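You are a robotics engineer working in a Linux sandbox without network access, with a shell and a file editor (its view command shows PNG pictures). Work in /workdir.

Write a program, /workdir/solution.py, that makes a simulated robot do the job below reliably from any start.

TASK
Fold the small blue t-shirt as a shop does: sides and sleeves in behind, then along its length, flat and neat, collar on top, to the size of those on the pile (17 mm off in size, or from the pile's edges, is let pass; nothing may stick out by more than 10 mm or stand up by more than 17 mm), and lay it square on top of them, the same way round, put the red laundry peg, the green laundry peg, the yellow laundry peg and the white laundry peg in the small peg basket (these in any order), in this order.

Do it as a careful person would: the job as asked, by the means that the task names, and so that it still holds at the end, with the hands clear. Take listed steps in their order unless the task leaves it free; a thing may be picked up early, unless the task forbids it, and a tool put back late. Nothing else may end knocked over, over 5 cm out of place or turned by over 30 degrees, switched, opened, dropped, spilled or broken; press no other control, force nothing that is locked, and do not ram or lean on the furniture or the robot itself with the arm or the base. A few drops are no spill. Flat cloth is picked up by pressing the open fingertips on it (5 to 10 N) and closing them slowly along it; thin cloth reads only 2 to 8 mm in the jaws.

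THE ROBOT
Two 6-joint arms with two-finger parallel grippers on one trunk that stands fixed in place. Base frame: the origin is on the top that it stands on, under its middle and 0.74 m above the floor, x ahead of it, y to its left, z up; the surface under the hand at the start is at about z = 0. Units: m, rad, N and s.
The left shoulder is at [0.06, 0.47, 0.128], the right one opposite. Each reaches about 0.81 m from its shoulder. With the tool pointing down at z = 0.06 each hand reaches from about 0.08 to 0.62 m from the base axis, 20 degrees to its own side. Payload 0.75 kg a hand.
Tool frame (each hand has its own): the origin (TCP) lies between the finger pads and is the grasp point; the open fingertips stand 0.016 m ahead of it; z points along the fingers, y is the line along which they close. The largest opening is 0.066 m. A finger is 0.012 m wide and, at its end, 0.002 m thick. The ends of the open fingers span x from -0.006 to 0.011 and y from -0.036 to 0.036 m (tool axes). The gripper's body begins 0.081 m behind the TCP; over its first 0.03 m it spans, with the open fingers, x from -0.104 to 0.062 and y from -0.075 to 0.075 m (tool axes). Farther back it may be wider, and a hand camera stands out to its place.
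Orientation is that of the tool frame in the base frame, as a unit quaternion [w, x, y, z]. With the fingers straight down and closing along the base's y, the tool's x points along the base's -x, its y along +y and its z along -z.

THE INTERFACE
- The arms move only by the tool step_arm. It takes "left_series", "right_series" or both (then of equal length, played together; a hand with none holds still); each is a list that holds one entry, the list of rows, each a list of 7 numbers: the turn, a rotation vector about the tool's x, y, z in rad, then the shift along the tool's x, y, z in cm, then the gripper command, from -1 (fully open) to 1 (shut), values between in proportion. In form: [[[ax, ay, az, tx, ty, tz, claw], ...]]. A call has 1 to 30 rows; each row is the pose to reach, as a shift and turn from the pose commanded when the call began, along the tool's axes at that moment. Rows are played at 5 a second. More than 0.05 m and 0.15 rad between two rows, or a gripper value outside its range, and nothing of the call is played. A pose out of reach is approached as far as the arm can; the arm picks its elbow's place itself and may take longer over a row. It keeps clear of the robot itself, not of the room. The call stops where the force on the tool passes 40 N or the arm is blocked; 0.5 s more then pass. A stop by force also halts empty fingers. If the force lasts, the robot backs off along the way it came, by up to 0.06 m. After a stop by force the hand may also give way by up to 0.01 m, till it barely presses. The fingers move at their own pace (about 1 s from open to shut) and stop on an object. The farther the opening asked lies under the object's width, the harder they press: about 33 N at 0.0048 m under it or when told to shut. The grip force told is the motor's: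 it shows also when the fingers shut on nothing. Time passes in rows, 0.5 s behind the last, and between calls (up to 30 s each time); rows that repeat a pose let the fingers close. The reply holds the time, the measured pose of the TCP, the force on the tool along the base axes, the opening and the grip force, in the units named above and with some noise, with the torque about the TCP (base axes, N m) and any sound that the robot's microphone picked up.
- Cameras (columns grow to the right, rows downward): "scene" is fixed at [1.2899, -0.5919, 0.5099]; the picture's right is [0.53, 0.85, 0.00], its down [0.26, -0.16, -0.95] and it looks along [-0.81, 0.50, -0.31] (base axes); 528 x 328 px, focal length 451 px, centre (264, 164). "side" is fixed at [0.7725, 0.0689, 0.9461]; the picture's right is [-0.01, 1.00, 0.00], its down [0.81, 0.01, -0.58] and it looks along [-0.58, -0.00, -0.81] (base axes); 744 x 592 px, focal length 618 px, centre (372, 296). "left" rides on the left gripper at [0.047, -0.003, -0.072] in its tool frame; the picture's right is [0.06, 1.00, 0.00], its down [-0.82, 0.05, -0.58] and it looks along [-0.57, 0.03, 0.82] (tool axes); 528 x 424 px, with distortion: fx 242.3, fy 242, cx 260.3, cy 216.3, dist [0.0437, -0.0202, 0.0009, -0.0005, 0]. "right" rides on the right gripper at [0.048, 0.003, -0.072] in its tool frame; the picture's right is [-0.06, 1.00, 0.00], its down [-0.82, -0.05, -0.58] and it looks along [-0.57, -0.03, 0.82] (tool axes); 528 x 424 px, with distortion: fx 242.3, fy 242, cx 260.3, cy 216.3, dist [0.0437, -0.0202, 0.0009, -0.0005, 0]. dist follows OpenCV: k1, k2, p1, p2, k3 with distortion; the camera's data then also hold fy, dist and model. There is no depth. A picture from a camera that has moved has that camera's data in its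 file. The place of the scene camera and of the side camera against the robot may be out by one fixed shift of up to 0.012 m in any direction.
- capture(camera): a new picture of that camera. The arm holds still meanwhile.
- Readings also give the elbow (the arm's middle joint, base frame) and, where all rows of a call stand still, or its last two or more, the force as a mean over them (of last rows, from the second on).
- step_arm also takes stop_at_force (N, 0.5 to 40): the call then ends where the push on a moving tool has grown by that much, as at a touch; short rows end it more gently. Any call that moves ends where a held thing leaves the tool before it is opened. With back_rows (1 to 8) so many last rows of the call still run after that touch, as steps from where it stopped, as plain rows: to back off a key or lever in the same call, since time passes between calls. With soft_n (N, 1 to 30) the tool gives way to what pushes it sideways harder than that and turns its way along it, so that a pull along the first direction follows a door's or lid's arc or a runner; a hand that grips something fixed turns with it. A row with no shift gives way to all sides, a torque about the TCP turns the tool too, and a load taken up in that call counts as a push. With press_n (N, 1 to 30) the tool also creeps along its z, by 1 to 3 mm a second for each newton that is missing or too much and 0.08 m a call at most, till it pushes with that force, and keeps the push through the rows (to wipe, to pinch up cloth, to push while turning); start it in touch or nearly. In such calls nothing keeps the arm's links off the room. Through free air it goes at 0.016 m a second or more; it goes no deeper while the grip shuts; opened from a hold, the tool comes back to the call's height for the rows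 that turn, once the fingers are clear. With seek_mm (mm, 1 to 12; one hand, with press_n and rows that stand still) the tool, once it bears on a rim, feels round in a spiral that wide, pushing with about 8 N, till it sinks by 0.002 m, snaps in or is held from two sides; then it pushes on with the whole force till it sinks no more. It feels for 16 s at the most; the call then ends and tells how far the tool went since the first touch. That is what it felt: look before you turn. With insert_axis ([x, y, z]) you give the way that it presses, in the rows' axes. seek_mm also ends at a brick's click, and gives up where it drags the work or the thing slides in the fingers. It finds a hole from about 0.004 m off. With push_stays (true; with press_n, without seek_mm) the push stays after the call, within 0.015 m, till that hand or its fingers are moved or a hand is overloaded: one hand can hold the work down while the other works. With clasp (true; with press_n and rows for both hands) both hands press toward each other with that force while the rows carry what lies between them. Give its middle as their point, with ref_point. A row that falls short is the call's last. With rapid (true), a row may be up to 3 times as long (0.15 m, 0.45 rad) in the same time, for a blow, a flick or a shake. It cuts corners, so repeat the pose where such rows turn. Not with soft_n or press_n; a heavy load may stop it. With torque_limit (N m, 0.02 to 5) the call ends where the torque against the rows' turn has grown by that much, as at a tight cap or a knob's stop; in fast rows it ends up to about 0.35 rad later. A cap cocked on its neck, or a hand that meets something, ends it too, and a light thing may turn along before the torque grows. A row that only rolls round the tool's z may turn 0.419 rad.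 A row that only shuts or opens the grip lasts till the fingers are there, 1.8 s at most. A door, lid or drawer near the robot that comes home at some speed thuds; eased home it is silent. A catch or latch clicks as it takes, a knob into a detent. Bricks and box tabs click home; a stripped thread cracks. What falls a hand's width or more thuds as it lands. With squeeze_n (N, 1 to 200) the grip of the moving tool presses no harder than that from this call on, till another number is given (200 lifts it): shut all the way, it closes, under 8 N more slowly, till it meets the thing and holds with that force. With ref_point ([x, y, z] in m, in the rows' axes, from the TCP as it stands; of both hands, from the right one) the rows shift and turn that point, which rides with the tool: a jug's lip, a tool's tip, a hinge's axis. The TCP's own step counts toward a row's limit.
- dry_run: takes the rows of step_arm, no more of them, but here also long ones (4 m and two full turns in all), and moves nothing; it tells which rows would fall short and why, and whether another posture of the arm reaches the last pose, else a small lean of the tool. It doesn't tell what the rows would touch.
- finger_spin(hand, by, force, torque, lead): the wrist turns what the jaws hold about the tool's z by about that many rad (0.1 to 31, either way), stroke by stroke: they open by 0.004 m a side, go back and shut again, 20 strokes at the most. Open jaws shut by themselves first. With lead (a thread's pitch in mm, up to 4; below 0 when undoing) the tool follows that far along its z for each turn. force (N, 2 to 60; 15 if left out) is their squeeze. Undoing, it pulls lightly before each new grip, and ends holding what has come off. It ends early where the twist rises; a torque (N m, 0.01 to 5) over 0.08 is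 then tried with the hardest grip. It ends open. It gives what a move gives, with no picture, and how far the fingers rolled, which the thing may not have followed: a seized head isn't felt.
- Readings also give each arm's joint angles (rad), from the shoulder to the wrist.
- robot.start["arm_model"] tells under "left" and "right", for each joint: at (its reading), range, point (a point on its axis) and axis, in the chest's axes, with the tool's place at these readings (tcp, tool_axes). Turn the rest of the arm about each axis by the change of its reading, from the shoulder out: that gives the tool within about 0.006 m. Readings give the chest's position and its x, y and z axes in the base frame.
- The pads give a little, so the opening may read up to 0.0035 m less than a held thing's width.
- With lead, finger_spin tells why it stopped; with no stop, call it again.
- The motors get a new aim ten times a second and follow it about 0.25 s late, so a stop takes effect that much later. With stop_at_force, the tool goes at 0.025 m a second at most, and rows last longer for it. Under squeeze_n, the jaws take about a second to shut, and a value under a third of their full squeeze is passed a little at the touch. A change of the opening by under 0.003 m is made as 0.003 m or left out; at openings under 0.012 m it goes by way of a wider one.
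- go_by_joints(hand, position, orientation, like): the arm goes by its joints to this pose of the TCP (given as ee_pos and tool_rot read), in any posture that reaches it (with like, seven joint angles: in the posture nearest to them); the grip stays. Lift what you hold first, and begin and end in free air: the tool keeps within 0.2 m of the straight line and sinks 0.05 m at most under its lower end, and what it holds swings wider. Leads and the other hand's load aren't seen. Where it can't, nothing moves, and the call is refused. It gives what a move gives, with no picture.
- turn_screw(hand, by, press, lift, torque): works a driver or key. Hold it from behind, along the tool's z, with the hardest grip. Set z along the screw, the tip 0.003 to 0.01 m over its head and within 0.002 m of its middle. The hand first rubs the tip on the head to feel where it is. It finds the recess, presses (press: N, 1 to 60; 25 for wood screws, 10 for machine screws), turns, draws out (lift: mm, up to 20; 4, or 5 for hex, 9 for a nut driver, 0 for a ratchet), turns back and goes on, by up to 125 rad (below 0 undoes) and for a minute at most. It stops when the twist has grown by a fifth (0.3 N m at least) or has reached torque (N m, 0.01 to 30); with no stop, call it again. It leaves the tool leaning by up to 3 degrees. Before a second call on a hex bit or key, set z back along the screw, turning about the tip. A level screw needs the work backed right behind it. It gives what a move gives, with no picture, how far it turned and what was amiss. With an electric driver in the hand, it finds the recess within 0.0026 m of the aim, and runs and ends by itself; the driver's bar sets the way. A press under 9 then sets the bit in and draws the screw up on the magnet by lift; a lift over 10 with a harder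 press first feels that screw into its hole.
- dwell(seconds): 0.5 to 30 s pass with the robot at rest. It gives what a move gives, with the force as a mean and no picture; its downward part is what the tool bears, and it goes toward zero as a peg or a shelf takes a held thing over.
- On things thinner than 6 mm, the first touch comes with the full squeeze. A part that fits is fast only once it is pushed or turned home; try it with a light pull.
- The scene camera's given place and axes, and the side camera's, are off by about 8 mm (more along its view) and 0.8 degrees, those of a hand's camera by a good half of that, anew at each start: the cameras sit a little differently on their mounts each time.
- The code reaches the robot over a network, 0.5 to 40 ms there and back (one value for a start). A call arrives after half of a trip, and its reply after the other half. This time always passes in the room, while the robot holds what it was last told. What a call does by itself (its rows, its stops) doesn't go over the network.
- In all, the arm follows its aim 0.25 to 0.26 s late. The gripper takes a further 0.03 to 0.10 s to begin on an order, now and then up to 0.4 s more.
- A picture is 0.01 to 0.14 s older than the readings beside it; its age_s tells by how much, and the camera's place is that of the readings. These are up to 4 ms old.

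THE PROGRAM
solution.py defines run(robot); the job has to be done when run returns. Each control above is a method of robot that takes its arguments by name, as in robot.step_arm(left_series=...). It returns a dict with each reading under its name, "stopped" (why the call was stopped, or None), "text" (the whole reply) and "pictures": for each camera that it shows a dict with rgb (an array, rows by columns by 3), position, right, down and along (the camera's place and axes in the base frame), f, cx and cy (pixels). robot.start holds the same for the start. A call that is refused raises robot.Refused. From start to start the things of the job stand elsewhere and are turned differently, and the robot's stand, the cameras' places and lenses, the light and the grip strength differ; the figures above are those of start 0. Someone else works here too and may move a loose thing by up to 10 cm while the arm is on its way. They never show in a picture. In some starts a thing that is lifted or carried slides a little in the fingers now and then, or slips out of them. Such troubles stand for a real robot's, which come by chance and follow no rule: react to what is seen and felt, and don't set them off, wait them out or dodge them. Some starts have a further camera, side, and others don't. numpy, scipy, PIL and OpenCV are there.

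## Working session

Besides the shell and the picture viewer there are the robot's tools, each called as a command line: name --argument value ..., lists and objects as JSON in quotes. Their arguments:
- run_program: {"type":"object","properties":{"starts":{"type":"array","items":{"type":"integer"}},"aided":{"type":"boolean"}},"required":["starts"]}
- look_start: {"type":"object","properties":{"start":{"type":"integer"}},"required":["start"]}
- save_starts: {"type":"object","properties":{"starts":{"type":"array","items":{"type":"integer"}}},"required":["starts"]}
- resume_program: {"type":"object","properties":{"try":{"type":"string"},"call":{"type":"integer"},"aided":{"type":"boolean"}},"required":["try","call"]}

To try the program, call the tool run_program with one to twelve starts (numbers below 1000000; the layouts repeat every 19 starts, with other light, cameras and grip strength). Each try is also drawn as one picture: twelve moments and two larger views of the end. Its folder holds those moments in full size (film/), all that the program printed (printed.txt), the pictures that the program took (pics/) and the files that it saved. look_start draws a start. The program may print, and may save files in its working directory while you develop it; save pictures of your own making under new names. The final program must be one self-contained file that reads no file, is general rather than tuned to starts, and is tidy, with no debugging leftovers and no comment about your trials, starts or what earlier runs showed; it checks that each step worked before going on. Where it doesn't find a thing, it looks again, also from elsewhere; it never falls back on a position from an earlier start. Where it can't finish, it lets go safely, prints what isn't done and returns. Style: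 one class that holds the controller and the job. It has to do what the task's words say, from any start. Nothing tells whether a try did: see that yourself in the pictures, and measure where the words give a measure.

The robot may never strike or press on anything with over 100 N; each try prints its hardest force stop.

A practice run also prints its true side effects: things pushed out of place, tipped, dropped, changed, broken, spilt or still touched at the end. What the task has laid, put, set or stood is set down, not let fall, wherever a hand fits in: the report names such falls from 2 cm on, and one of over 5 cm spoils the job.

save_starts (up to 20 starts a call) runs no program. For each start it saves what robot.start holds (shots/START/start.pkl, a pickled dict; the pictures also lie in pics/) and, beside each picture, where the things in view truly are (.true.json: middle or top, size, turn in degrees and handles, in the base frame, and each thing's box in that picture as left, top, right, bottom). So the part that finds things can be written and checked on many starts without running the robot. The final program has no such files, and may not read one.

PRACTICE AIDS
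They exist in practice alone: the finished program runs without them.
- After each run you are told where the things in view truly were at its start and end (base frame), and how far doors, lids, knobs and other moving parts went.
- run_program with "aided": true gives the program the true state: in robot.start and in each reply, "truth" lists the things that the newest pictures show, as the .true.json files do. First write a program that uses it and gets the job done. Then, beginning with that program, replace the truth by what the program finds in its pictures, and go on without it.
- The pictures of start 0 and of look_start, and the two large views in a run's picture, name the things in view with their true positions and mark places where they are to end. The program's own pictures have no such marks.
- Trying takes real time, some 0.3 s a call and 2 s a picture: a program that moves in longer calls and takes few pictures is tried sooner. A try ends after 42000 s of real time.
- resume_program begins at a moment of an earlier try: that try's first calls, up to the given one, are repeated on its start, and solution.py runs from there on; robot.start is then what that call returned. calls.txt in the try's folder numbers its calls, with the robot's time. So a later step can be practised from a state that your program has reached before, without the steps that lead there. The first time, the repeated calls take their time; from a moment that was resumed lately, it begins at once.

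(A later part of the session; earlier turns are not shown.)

```bash
cd /workdir && sed -n 561,1120p dev/core.py
```

```text
        on_table = ca - a * ca[:, 2:] / a[:, 2:] - cb
        slip = on_table / np.linalg.norm(on_table, axis=1, keepdims=True) - b
        return np.r_[skew / 0.003, slip[flat, :2].ravel() / 0.005]

    x = start.copy()
    for scale in scales:
        ca, a, cb, b = sight_lines(x)
        gap = np.linalg.norm(ca - a * ca[:, 2:] / a[:, 2:] - cb + b * cb[:, 2:] / b[:, 2:], axis=1)
        flat = np.flatnonzero((gap < 0.002 * scale) & (bare > 0))
        r = misfit(x, flat)
        jac = np.stack([(misfit(x + 1e-6 * e, flat) - r) / 1e-6 for e in np.eye(24)], 1)
        w = 0.1 / (1 + (r / scale) ** 2)
        x -= np.linalg.solve(jac.T @ (jac * w[:, None]) + np.diag(prior ** -2), jac.T @ (w * r) + x / prior ** 2)
    return x, float(np.median(np.abs(misfit(x, flat)[:len(pairs)])))


# ----------------------------------------------------------- finding things

def front_edge(picture):
    """The x at which the table ends."""
    table = largest(grown(is_wood(picture), -0.003))[:, abs(MAP_Y) < 0.3]
    return float(np.median(MAP_X[len(MAP_X) - 1 - np.argmax(table[::-1], 0)])) + 0.003


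def silhouette(views, z, test, region):
    """The largest patch in a region that passes a colour test in every view that sees it."""
    mask, known = region.copy(), False
    for view in views:
        picture, seen = top_view(view, z)
        mask &= ndimage.binary_fill_holes(test(picture) & seen) | ~seen
        known = known | seen
    return ndimage.binary_fill_holes(largest(grown(grown(mask & known, 0.004), -0.004)))


def area(mask):
    return mask.sum() * CELL ** 2


def narrowed(low, high):
    """The shirt's outline with what lies beyond two lines along it folded in."""
    corners = np.vstack([SHIRT, SHIRT[:1]])
    edge = np.vstack([np.linspace(a, b, 2 + int(np.linalg.norm(b - a) / 0.002))[:-1] for a, b in zip(corners, corners[1:])])
    kept = edge[(edge[:, 1] >= low) & (edge[:, 1] <= high)]
    corners = np.vstack([kept, kept[:1]])
    along = np.r_[0, np.cumsum(np.linalg.norm(np.diff(corners, axis=0), axis=1))]
    return np.stack([np.interp(np.arange(0, along[-1], 0.008), along, corners[:, i]) for i in (0, 1)], 1)


OUTLINE, HALF_FOLDED = narrowed(-1, 1), narrowed(-0.091, 1)
BODY, OPEN_SIDE = abs(OUTLINE[:, 1]) < 0.159, HALF_FOLDED[:, 1] > -0.06
# The pairs of corners that the shirt can be spread by, each with the edge that joins them.
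HOLDS = [(SHIRT[[0, -1]], OUTLINE[:, 0] < 0.002),
         (SHIRT[[0, 3]], (OUTLINE[:, 1] > 0.157) & (OUTLINE[:, 0] < 0.336)),
         (SHIRT[[-1, -4]], (OUTLINE[:, 1] < -0.157) & (OUTLINE[:, 0] < 0.336))]


def fit_outline(mask, outline, firm, front_edge, mirrors=(1,)):
    """The frame in which most of an outline, above all its firm part, lies on a mask's edge, and
    how far each of its points misses that edge (NaN beyond the table, where cloth hangs down)."""
    step, half, middle = 3 * CELL, 66, np.array([SHIRT_LENGTH / 2, 0])
    coarse = cv2.blur(np.where(MAP_X[:, None] > front_edge, 0.5, mask).astype(np.float32), (3, 3))[::3, ::3]
    found = []
    for mirror in mirrors:
        for angle in range(0, 360, 5):
            shape = np.zeros((2 * half + 1, 2 * half + 1), np.float32)
            corners = on(frame_of((0, 0), angle, mirror), *(outline - middle).T) / step + half
            cv2.fillPoly(shape, [np.round(16 * corners[:, ::-1]).astype(np.int32)], 1, shift=4)
            inner, outer = shape - cv2.erode(shape, disc(3 * CELL)), cv2.dilate(shape, disc(3 * CELL)) - shape
            kernel = inner / inner.sum() - outer / outer.sum() + 0.3 * shape / shape.sum()
            _, score, _, (col, row) = cv2.minMaxLoc(cv2.filter2D(coarse, -1, kernel, borderType=cv2.BORDER_CONSTANT))
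            found.append((score, *place_of(3 * row, 3 * col), angle, mirror))
    *pose, mirror = max(found)[1:]
    distance = CELL * (ndimage.distance_transform_edt(~mask) - ndimage.distance_transform_edt(mask))

    def misses(pose):
        return value_at(distance, on(frame_of(pose[:2], pose[2], mirror), *(outline - middle).T))

    pose = np.array(pose)
    on_table = on(frame_of(pose[:2], pose[2], mirror), *(outline - middle).T)[:, 0] < front_edge - 0.005
    for scale in (0.012, 0.008, 0.005, 0.004, 0.004, 0.004):
        miss = misses(pose)
        slope = np.stack([(misses(pose + d) - misses(pose - d)) / (2 * d.sum()) for d in np.diag([0.002, 0.002, 0.5])], 1)
        weight = on_table * np.where(firm, 1, 0.3) / (1 + (miss / scale) ** 2)
        pose -= np.linalg.lstsq(slope * weight[:, None], miss * weight, rcond=None)[0]
    frame = frame_of(pose[:2], pose[2], mirror)
    frame[2] = on(frame, *-middle)
    return frame, np.where(on_table, misses(pose), np.nan)


def agreement(misses, part=True, tolerance=0.009):
    """The share of a part of a fitted outline that lies on the cloth's edge."""
    chosen = misses[part & ~np.isnan(misses)]
    return float(np.mean(abs(chosen) < tolerance)) if len(chosen) else 0.0


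def half_folded(mask, front_edge, leeway=1.0):
    """The frame of a shirt that lies flat with its near side folded over, or None."""
    frame, misses = fit_outline(mask, HALF_FOLDED, OPEN_SIDE, front_edge, (1, -1))
    fold = misses[(HALF_FOLDED[:, 1] < -0.083) & (abs(HALF_FOLDED[:, 0] - 0.19) < 0.17)]
    flat = agreement(misses, OPEN_SIDE, 0.012 * leeway) > 0.78 and frame[1][0] > 0.8
    return frame if flat and abs(fold).max() < 0.022 * leeway and np.ptp(fold) < 0.028 * leeway else None


def edge_toward(points, start, way, band=0.004):
    """Where the cloth ends on the line from a point along a direction."""
    s, t = local(frame_of(start, heading(way)), points).T
    if not (abs(t) < band).any():
        raise Hitch("the cloth is not where it was expected")
    return start + unit(way) * s[abs(t) < band].max()


def tip_toward(points, way):
    """The cloth's farthest tip in a direction, and the way it points."""
    close = points[np.linalg.norm(points - points[np.argmax(points @ way)], axis=1) < 0.04]
    tip = close[np.argsort(close @ way)[-12:]].mean(0)
    return tip, unit(tip - points[np.linalg.norm(points - tip, axis=1) < 0.045].mean(0))


def bluntness(points, tip):
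    """The share of a circle round a tip that the cloth fills."""
    return (np.linalg.norm(points - tip, axis=1) < 0.045).sum() * CELL ** 2 / (np.pi * 0.045 ** 2)


def front_tips(points):
    """The tips that have hung free while the cloth was laid out, the sharpest and foremost first."""
    tips = [tip_toward(points, way) for way in direction(np.arange(-70, 71, 10))]
    tips = [(tip, side) for tip, side in tips if tip[0] > points[:, 0].min() + 0.13]
    return sorted(tips, key=lambda found: 0.4 * bluntness(points, found[0]) - found[0][0])


def free_corners(frame, misses, points):
    """The holds whose two corners are seen lying free: their marks, tips and the ways these point.
    Cloth that has been stretched lies askew, so the corners may be well off the fitted outline."""
    middle = on(frame, SHIRT_LENGTH / 2, 0)
    for marks, edge in HOLDS:
        places, sleeved = on(frame, *marks.T), marks[1, 0] > 0
        close = [points[np.linalg.norm(points - place, axis=1) < 0.11] for place in places]
        telling = np.linalg.norm(OUTLINE - marks[1], axis=1) < 0.11 if sleeved else edge
        if min(map(len, close)) < 150 or agreement(misses, telling, 0.02) < 0.75 or agreement(misses, edge, 0.04) < 0.7:
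            continue
        tips, sides = np.array([tip_toward(c, unit(place - middle)) for c, place in zip(close, places)]).transpose(1, 0, 2)
        length = np.linalg.norm(tips[0] - tips[1]) / np.linalg.norm(marks[0] - marks[1])
        if np.linalg.norm(tips - places, axis=1).max() < 0.09 and max(bluntness(points, tip) for tip in tips) < 0.42 and 0.88 < length < 1.08:
            yield marks, tips, sides


def box_of(points, angle, leeway=45):
    """The tightest rectangle round points that heads about along an angle:
    a frame at its middle, and its length and width."""
    def limits(turn):
        return np.percentile(local(frame_of((0, 0), turn), points[::3]), [1, 99], axis=0)

    angle = min(angle + np.arange(-leeway, leeway + 0.1, 0.5), key=lambda turn: np.prod(np.diff(limits(turn), axis=0)))
    frame = frame_of((0, 0), angle)
    low, high = np.percentile(local(frame, points), [0.05, 99.95], axis=0)
    return frame_of(on(frame, *(low + high) / 2), angle), high - low + CELL


def midline(points, frame, along):
    """A frame turned and shifted onto the line midway between the two sides of points, at places along it."""
    sides = [[edge_toward(points, on(frame, s, 0), out) for s in along] for out in (frame[1], -frame[1])]
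    slope, offset = np.polyfit(*local(frame, np.mean(sides, 0)).T, 1)
    return frame_of(on(frame, 0, offset), heading(frame[0]) + np.degrees(slope))


def rectangle_of(points, angle):
    """Like `box_of`, for something nearly square: it heads along the line midway between its sides."""
    frame, size = box_of(points, angle)
    return box_of(points, heading(midline(points, frame, np.linspace(-0.3, 0.4, 15) * size[0])[0]), 0)


def print_on(views, mask, z):
    """The places inside a mask that show the red and orange of a shirt's print."""
    picture = mosaic(views, z)
    return points_of((chroma(picture, 1.0)[..., 0] > 0.2) & (picture[..., 0] > 120) & ~is_wood(picture) & grown(mask, -0.008))


def relief(views, middle, floor):
    """Heights of the top view's cells round a spot, found by where the views agree."""
    rows, cols = (np.flatnonzero(abs(axis - c) < 0.16) for axis, c in zip((MAP_X, MAP_Y), middle))
    levels, misfits = floor + np.arange(-0.003, 0.06, 0.0015), []
    for z in levels:
        pictures, seen = zip(*(top_view(view, z, MAP_X[rows], MAP_Y[cols]) for view in views))
        grain, seen = np.array([texture(p) for p in pictures]), np.array([grown(s, -0.008) for s in seen])[..., None]
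        count = seen.sum(0)
        scatter = ((grain - (grain * seen).sum(0) / np.maximum(count, 1)) ** 2 * seen).sum(0) / np.maximum(count - 1, 1)
        misfits.append(cv2.GaussianBlur(np.where(count[..., 0] > 1, scatter.sum(-1), 1), (0, 0), 4))
    heights = np.full((len(MAP_X), len(MAP_Y)), np.nan)
    best = levels[cv2.medianBlur(np.argmin(misfits, 0).astype(np.uint8), 9)]
    sure = (np.min(misfits, 0) < 0.45) & (best - ndimage.minimum_filter(best, 7) < 0.008)
    heights[np.ix_(rows, cols)] = np.where(sure, best, np.nan)
    return heights


def measure_packet(views, mask, floor, angle):
    """Measure the folded shirt in a mask, which heads about along an angle."""
    points = points_of(mask)
    frame, size = rectangle_of(points, angle)
    sticks_out = 0
    for out, half in ((frame[0], size[1] / 2), (frame[1], size[0] / 2), (-frame[1], size[0] / 2)):
        edge = [edge_toward(points, frame[2] + f * half * rotated(out, 90), out) @ out for f in np.linspace(-0.6, 0.6, 13)]
        sticks_out = max(sticks_out, (points @ out).max() - np.median(edge))
    heights = np.where(grown(mask, -0.012), relief(views, frame[2], floor), np.nan)
    printed = local(frame, print_on(views, mask, floor + 0.025))
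    holds = {h: local(frame, edge_toward(points, on(frame, size[0] / 2 - SCOOP_INSET, 0), SIDE[h] * frame[1])) for h in HANDS}
    return Packet(frame, size, holds, heights, sticks_out, len(printed) > 200 and printed[:, 0].mean() > 0)


def faults_of(packet, pile=None):
    """What is amiss with a folded shirt, and with the way it lies on a pile; empty if nothing is."""
    size, off = packet.size + (0, DRAG_SPREAD), 0
    if pile is not None:
        size, off = packet.size, abs(local(pile, corners(packet.frame, packet.size)) - corners(frame_of((0, 0), 0), PILE_SIZE)).max()
    checks = {"it is not of the pile's size": (abs(size - PILE_SIZE) > MOST_OFF).any(),
              "something sticks out": packet.sticks_out > MOST_OUT,
              "something stands up": np.nanmax(packet.heights) - np.nanmedian(packet.heights) > MOST_UP,
              "its front is not on top": not packet.print_up,
              "it is not square on the pile": off > MOST_OFF}
    return ", ".join(fault for fault, found in checks.items() if found)


def find_peg(picture, colour, region, ground=WOOD):
    """Middle and heading of the bar of a peg's colour that stands out best in a region, or None."""
    tint, own = chroma(picture, 0.7) - chroma(ground), np.array(PEG_COLOURS[colour]) - chroma(ground)
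    share = tint @ own / (own @ own)
    alike = np.clip(2 * share - 0.4, 0, 1) * (np.linalg.norm(tint - share[..., None] * own, axis=-1) < 0.06 + 0.3 * share * np.linalg.norm(own))
    alike *= picture.max(-1) > (135 if colour == "white" else 50)
    coarse, best = cv2.blur(alike.astype(np.float32), (2, 2))[::2, ::2], (0.22, None)
    offsets = 2 * CELL * np.stack(np.mgrid[-20:21, -20:21], -1)
    for angle in range(0, 180, 10):
        s, t = np.moveaxis(abs(local(frame_of((0, 0), angle), offsets)), -1, 0)
        bar = (s < PEG_LENGTH / 2) & (t < PEG_WIDTH / 2)
        around = (s < PEG_LENGTH / 2 + 0.018) & (t < 0.03) & ((s > PEG_LENGTH / 2 + 0.006) | (t > 0.015))
        score = cv2.filter2D(coarse, -1, (bar / bar.sum() - 2.5 * around / around.sum()).astype(np.float32))
        _, top, _, (col, row) = cv2.minMaxLoc(score * region[::2, ::2])
        if top > best[0]:
            best = top, frame_of(place_of(2 * row, 2 * col), angle)
    if best[1] is None:
        return None
    points = points_of(alike > 0.4)
    points = points[(abs(local(best[1], points)) < (PEG_LENGTH / 2 + 0.012, 0.017)).all(1)]
    axis = np.linalg.eigh(np.cov(points.T))[1][:, 1]
    along = (points - points.mean(0)) @ axis
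    return points.mean(0) + axis * np.percentile(along, [1, 99]).mean(), heading(axis)


def find_basket(picture, region):
    """The middle of the wicker basket's rim in a top view at the rim's height, or None."""
    red, blue = np.moveaxis(chroma(picture, 1.5) - chroma(WOOD), -1, 0)
    wicker = np.clip(-blue / 0.2, 0, 1) * (abs(red) < 0.2) * ~grown(is_yellow(picture) & (picture[..., 0] > 190), 0.01)
    radius = np.hypot(*np.mgrid[-28:29, -28:29]) * 3 * CELL
    inner, outer = (radius > 0.06) & (radius < BASKET_RADIUS), (radius > BASKET_RADIUS + 0.005) & (radius < 0.12)
    score = cv2.filter2D(wicker[::3, ::3].astype(np.float32), -1, inner / inner.sum() - outer / outer.sum())
    _, top, _, (col, row) = cv2.minMaxLoc(score * region[::3, ::3])
    if top < 0.4:
        return None
    middle, rays, radii = place_of(3 * row, 3 * col), direction(np.arange(0, 360, 5)), np.arange(0.07, 0.116, 0.001)
    for _ in range(2):
        profile = value_at(wicker, middle + radii[:, None, None] * rays)
        rim = radii[np.argmin(ndimage.gaussian_filter1d(profile, 2, axis=0, order=1), 0)]
        good = abs(rim - np.median(rim)) < 0.01
        middle = middle + np.linalg.lstsq(np.c_[rays, np.ones(len(rays))][good], rim[good], rcond=None)[0][:2]
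    return middle


class ShirtFolder:
    """Drives the two arms and does the job with them."""

    def __init__(self, robot):
        self.robot = robot
< truncated lines 271-294 >
        w, x, y, z = self.reading[hand + "_tool_rot"]
        rot = Rot.from_quat([x, y, z, w])
        return self.reading[hand + "_ee_pos"] + FINGERTIP * rot.apply(UP), rot

    def pose(self, hand):
        """Where the fingertips truly are, as far as the calibration tells."""
        return offset_pose(hand, *self.read_pose(hand), self.errors[hand][:6])

    def width(self, hand):
        return self.reading[hand + "_gripper_width"]

    def load(self, hand):
        return self.reading[hand + "_ft_force"][2]

    def holds(self, hand):
        return self.opening[hand] == 0 and self.width(hand) > 0.00025

    def check_grip(self, *hands):
        if not all(self.holds(h) for h in hands):
            raise Hitch("the fingers are empty")

    def resync(self, hand):
        """Command the pose that the hand has, so that later rows start from a known one."""
        self.sent[hand], self.aim[hand] = self.read_pose(hand), self.pose(hand)
        self.joints[hand] = joints_of(hand, *self.aim[hand])[0]
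        self.trim[hand], self.slack[hand] = np.zeros(6), np.zeros(6)
        with suppress(Hitch):
            self.call("go_by_joints", hand=hand, position=list(self.reading[hand + "_ee_pos"]),
                      orientation=list(self.reading[hand + "_tool_rot"]), like=list(self.reading[hand + "_joint angles"]))

    # --------------------------------------------------------------- motion

    def follow(self, *steps, speed=0.036, hold=0, trimmed=False, **options):
        """Play steps, each {hand: (position, rotation, opening)}; what is None or left out stays.
        A step may also give its own "speed", its least number of "rows", and "ramp" for fingers
        that move along with it. With `trimmed`, the misses noted by `note_miss` are made up for."""
        hands = [h for h in HANDS if any(h in step for step in steps)]
        scale = 3 if options.get("rapid") else 1
        rows = [{h: (*self.aim[h], self.opening[h]) for h in hands}]
        for step in steps:
            rows += rows_to(rows[-1], step, step.get("speed", speed), 0.11 * scale)
        for h in hands:
            self.trim[h] *= trimmed
            self.aim[h] = rows[-1][h][:2]
        commands = [{h: self.sent[h] for h in hands}]
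        for row in rows[1:] + rows[-1:] * hold:
            commands += split(commands[-1], {h: (*self.command_for(h, *row[h][:2]), row[h][2]) for h in hands}, scale)
        del commands[0]
        while commands:
            far = [any((self.sent[h][1].inv() * row[h][1]).magnitude() > 2.6 for h in hands) for row in commands[:30]]
            count = (far + [True]).index(True)
            self.send(commands[:count], options)
            del commands[:count]

    def send(self, commands, options):
        series = {h: [] for h in commands[0]}
        for row in commands:
            for h, (to, turned, opening) in row.items():
                p, rot = self.sent[h]
                shift = rot.inv().apply(to - FINGERTIP * turned.apply(UP) - p) + FINGERTIP * UP
                series[h].append([*(rot.inv() * turned).as_rotvec().tolist(), *(100 * shift).tolist(), claw(opening)])
        reply = self.call("step_arm", **{h + "_series": [rows] for h, rows in series.items()}, **options)
        for h, (to, turned, opening) in commands[-1].items():
            self.sent[h], self.opening[h] = (to, turned), opening
        if reply["stopped"] or "out of reach" in reply["text"]:
            short = max(np.linalg.norm(self.sent[h][0] - self.read_pose(h)[0]) for h in series)
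            aims = dict(self.aim)
            for h in series:
                self.resync(h)
            if reply["stopped"] or short > 0.03:
                self.opening.update({h: 0 if self.reading[h + "_gripper_force"] > 5 else self.width(h) for h in series})
                raise Hitch(f"the move ended early ({reply['stopped'] or 'out of reach'})")
            self.aim = aims

    def command_for(self, hand, p, rot):
        """The command that brings the hand to a pose despite joint offsets, sag and friction."""
        p, rot = p + self.trim[hand][:3], Rot.from_rotvec(self.trim[hand][3:]) * rot
        q, limit = joints_of(hand, p, rot)[0], self.friction[hand]
        self.slack[hand] = np.clip(self.slack[hand] + 3 * (q - self.joints[hand]), -limit, limit)
        self.joints[hand] = q
        return offset_pose(hand, p, rot, self.slack[hand] + self.sag[hand] - self.errors[hand][:6])

    def note_miss(self, hands):
        """Note by how much each hand has missed its aim, for the trimmed moves that follow."""
        for h in hands:
            (p, rot), (now, turned) = self.aim[h], self.pose(h)
            miss = np.r_[p - now, (rot * turned.inv()).as_rotvec()]
            self.trim[h] = np.clip(self.trim[h] + miss, *np.outer([-1, 1], [0.02] * 3 + [0.05] * 3))

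    def moved(self, hands, shift, opening=None):
        """A step that shifts hands from where they are aimed."""
        return {h: (self.aim[h][0] + shift, None, opening) for h in hands}

    def travel(self, goals, hold=1):
        """Take empty hands quickly through free air, rising first where they are low."""
        rises = {h: risen(h, *self.aim[h]) for h in goals if self.aim[h][0][2] < 0.085}
        self.follow(*([rises] if rises else []), goals, speed=0.07, hold=hold, rapid=True)

    def touch_down(self, poses, opening, force):
        """Set the open fingertips on the table at these poses, pressing with about this force. They
        come straight down, so that the joints' friction has settled when the free load is read."""
        self.travel({h: (*eased(h, p + 0.055 * UP - rot.apply(0.04 * UP), rot), opening) for h, (p, rot) in poses.items()}, hold=0)
        self.follow(*({h: (p + z * UP, rot) for h, (p, rot) in poses.items()} for z in (0.055, 0.026)), speed=0.025, hold=1)
        self.note_miss(poses)
        free = {h: self.load(h) for h in poses}
        self.follow(self.moved(poses, -0.026 * UP), speed=0.014, trimmed=True)
        for _ in range(3):
            lack = {h: force - (self.load(h) - free[h]) for h in poses}
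            if max(lack.values()) < 0.4 * force:
                break
            self.follow({h: (self.aim[h][0] - UP * np.clip(lack[h] / STIFFNESS, 0, 0.004),) for h in poses}, trimmed=True)

    def pinch(self, grips, opening=0.034):
        """Pinch up the cloth at {hand: (position, rotation, side)}. With a side, the finger
        opposite it stays on the spot and the other sweeps the cloth's edge in from that side."""
        sweeps = {}
        for h, (_, rot, side) in grips.items():
            line = rot.apply([0, 1, 0])
            sweeps[h] = line * np.sign(line[:2] @ side) / 2
        self.touch_down({h: (p + sweeps[h] * opening, rot) for h, (p, rot, _) in grips.items()}, opening, 8)
        spots = {h: self.aim[h][0] - sweeps[h] * opening for h in grips}
        rows = 4 if any(map(np.any, sweeps.values())) else 1
        self.follow({**{h: (spots[h] + sweeps[h] * 0.013, None, 0.013) for h in grips}, "rows": rows, "ramp": True},
                    {h: (spots[h] + sweeps[h] * 0.004, None, 0) for h in grips},
                    {**{h: (spots[h] + 0.004 * UP,) for h in grips}, "rows": 2},
                    {**{h: (at(spots[h], max(0.012, grips[h][0][2] + 0.005)),) for h in grips}, "rows": 2}, trimmed=True)
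        self.deeper = 0 if all(map(self.holds, grips)) else min(self.deeper + DEEPER, 2 * DEEPER)
        self.check_grip(*grips)

    def release(self, hands, away):
        """Let go of cloth that trails from the fingers, and draw them back from it."""
        self.follow(self.moved(hands, 0.004 * UP, 0.018), {**self.moved(hands, at(0.022 * away, 0.024)), "rows": 2},
                    self.moved(hands, at(0.028 * away, 0.09)), trimmed=True)

    def let_go(self):
        """Bring what the hands hold back over the table, set it down and lift them clear."""
        full = [h for h in HANDS if self.holds(h)]
        if any(self.aim[h][0][0] > self.front - 0.03 for h in full):
            with suppress(Hitch):
                self.follow({h: easy_pose(h, np.clip(self.aim[h][0], (0, -1, 0.1), (0.2, 1, 0.2))) for h in full})
        high = [h for h in full if self.holds(h) and self.aim[h][0][2] > 0.02]
        if high:
            with suppress(Hitch):
                self.follow({h: easy_pose(h, at(self.aim[h][0], min(self.aim[h][0][2], 0.1)), *attitude(self.aim[h][1])) for h in high})
                self.follow({h: (at(self.aim[h][0], 0.01),) for h in high}, speed=0.01, stop_at_force=15)
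        with suppress(Hitch):
            self.follow({h: (self.aim[h][0] + 0.003 * UP, None, max(self.opening[h], self.width(h) + 0.016)) for h in HANDS},
                        {h: (at(self.aim[h][0], max(self.aim[h][0][2], 0.1)),) for h in HANDS})

    def attempt(self, step, *arguments, tries=4, afresh=False):
        """Do a step, and again if it goes wrong or its pictures cannot be measured.
        Where it spoils the folding, that helps only if the step begins afresh."""
        for _ in range(tries):
            try:
                return step(*arguments)
            except (Hitch, ValueError, IndexError) as trouble:
                print(f"{step.__name__}: {trouble}")
                self.let_go()
                if isinstance(trouble, Spoilt) and not afresh:
                    raise
        raise Hitch(f"{step.__name__} keeps going wrong")

    # -------------------------------------------------------------- looking

    def capture(self, hand):
        picture = self.call("capture", camera=hand)["pictures"][hand]
        p, rot = self.read_pose(hand)
        axes = np.stack([picture[k] for k in ("right", "down", "along")], 1)
        view = {k: picture[k] for k in ("rgb", "f", "fy", "cx", "cy", "dist")}
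        view.update(hand=hand, joints=joints_of(hand, p, rot)[0], lens=rot.inv().apply(picture["position"] - p),
                    mount=rot.inv().as_matrix() @ axes)
        return view

    def placed(self, view):
        """The view with its camera put where the calibration has it."""
        e = self.errors[view["hand"]]
        p, rot = pose_of(view["hand"], view["joints"] + e[:6])
        return dict(view, position=p + rot.apply(view["lens"] + e[6:9]), clear=self.clear[view["hand"]],
                    axes=(rot * Rot.from_rotvec(e[9:])).as_matrix() @ view["mount"])

    def look(self, hand):
        return balanced(self.placed(self.capture(hand)), self.gains[hand])

    def survey(self):
        """Views of the table from both hands, high above it."""
        self.travel({h: viewpoint(h, *OVERLOOK) for h in HANDS}, hold=2)
        return [self.look(h) for h in HANDS]

    def peek(self, hand, spot, height, yaw=None):
        """A view of one spot from close above it."""
        yaw = bearing(hand, spot) if yaw is None else yaw
        self.travel({hand: (*easy_pose(hand, at(spot - (0.3 * height - 0.02) * direction(yaw), height), yaw), FULL_OPENING)}, hold=2)
        return self.look(hand)

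    def inspect(self, spot, z, offsets=((0.06, 0), (0, 0.06), (-0.06, 0), (0, -0.06))):
        """Views of a spot from several places close above it."""
        self.stand_by(RIGHT)
        views = []
        for offset in offsets:
            self.travel({LEFT: viewing_pose(LEFT, at(spot + offset, z), 0.36)}, hold=2)
            views.append(self.look(LEFT))
        return views

    def stand_by(self, hand):
        self.travel({hand: viewpoint(hand, *STAND_BY)}, hold=0)

    def calibrate(self):
        """Find each arm's joint offsets, friction and camera mount from overlapping views of the table."""
        views, lags = [], {h: [] for h in HANDS}
        self.travel({h: viewpoint(h, *STAND_BY) for h in HANDS})
        for stop in TOUR:
            self.follow({h: viewpoint(h, *stop) for h in HANDS}, hold=2)
            for h in HANDS:
                views.append(self.capture(h))
                lags[h].append((self.slack[h] / self.friction[h], self.joints[h] - self.errors[h][:6] - views[-1]["joints"]))
        for h in HANDS:
            friction, sag = fit_lag(*np.array(lags[h]).transpose(1, 2, 0))
            self.friction[h], self.sag[h] = np.maximum(self.friction[h] + friction, 0.3 * FRICTION), self.sag[h] + sag
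            self.clear[h] = clear_of_fingers([v for v in views if v["hand"] == h])
            self.gains[h] = colour_cast([self.placed(v) for v in views if v["hand"] == h])
        views = [balanced(self.placed(v), self.gains[v["hand"]]) for v in views]
        errors = np.zeros(24)
        for gate, scales in ((0.11, (40, 20, 10, 5, 3, 2, 2)), (0.04, (3, 2, 1.5, 1, 1, 1))):
            pairs, rays = match_views([self.placed(v) for v in views], gate)
            if len(pairs) < 200:
                raise Hitch("the hand cameras show too little of the table")
            errors, misfit = fit_arms(views, pairs, rays, errors, scales)
            self.errors = dict(zip(HANDS, errors.reshape(2, 12)))
        if misfit > 2:
            raise Hitch("the views do not agree")
        self.aim = {h: self.pose(h) for h in HANDS}
        self.front = front_edge(mosaic([self.placed(v) for v in views], 0))
        self.table = (MAP_X[:, None] < self.front + 0.03) & (MAP_Y > -0.56)

    # ------------------------------------------------------ basket and pegs

    def locate_basket(self):
        """Look at the basket where it was last seen, and search for it if it is not there."""
        for search in (self.basket is None, True):
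            if search:
                views = self.survey() + [self.peek(RIGHT, spot, 0.28) for spot in (np.array([0.2, -0.25]), BASKET_PARK)]
                self.stand_by(LEFT)
                self.basket = find_basket(mosaic(views, BASKET_TOP), self.table)
            if self.basket is not None:
                view = self.peek(RIGHT, self.basket, 0.24)
                middle = find_basket(mosaic([view], BASKET_TOP), near(self.basket, 0.03))
                if middle is not None:
                    self.basket = middle
                    return view
        raise Hitch("the basket is not in view")

    def move_basket(self, goal):
        """Carry the basket by its rim, just above the table and without turning it."""
        self.locate_basket()
        if goal is BASKET_PARK and self.basket_home is None:
            self.basket_home = self.basket
        outward = direction(20)
        rot = tool(110, -20 * outward)
        grip, place = (at(middle + 0.078 * outward, 0.028) for middle in (self.basket, goal))
        self.travel({RIGHT: (grip + at(0.03 * outward, 0.1), rot, 0.045)}, hold=0)
        self.follow({RIGHT: (grip,)}, {RIGHT: (None, None, 0)}, speed=0.025, hold=1)
        self.check_grip(RIGHT)
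        self.note_miss([RIGHT])
        lift, lane = 0.014 * UP, at(BASKET_LANE + 0.078 * outward, 0.028)
        way = [lane] if (grip[0] - lane[0]) * (place[0] - lane[0]) < 0 else []
        self.follow(*({RIGHT: (p + lift, rot)} for p in (grip, *way, place)), speed=0.03, trimmed=True)
```

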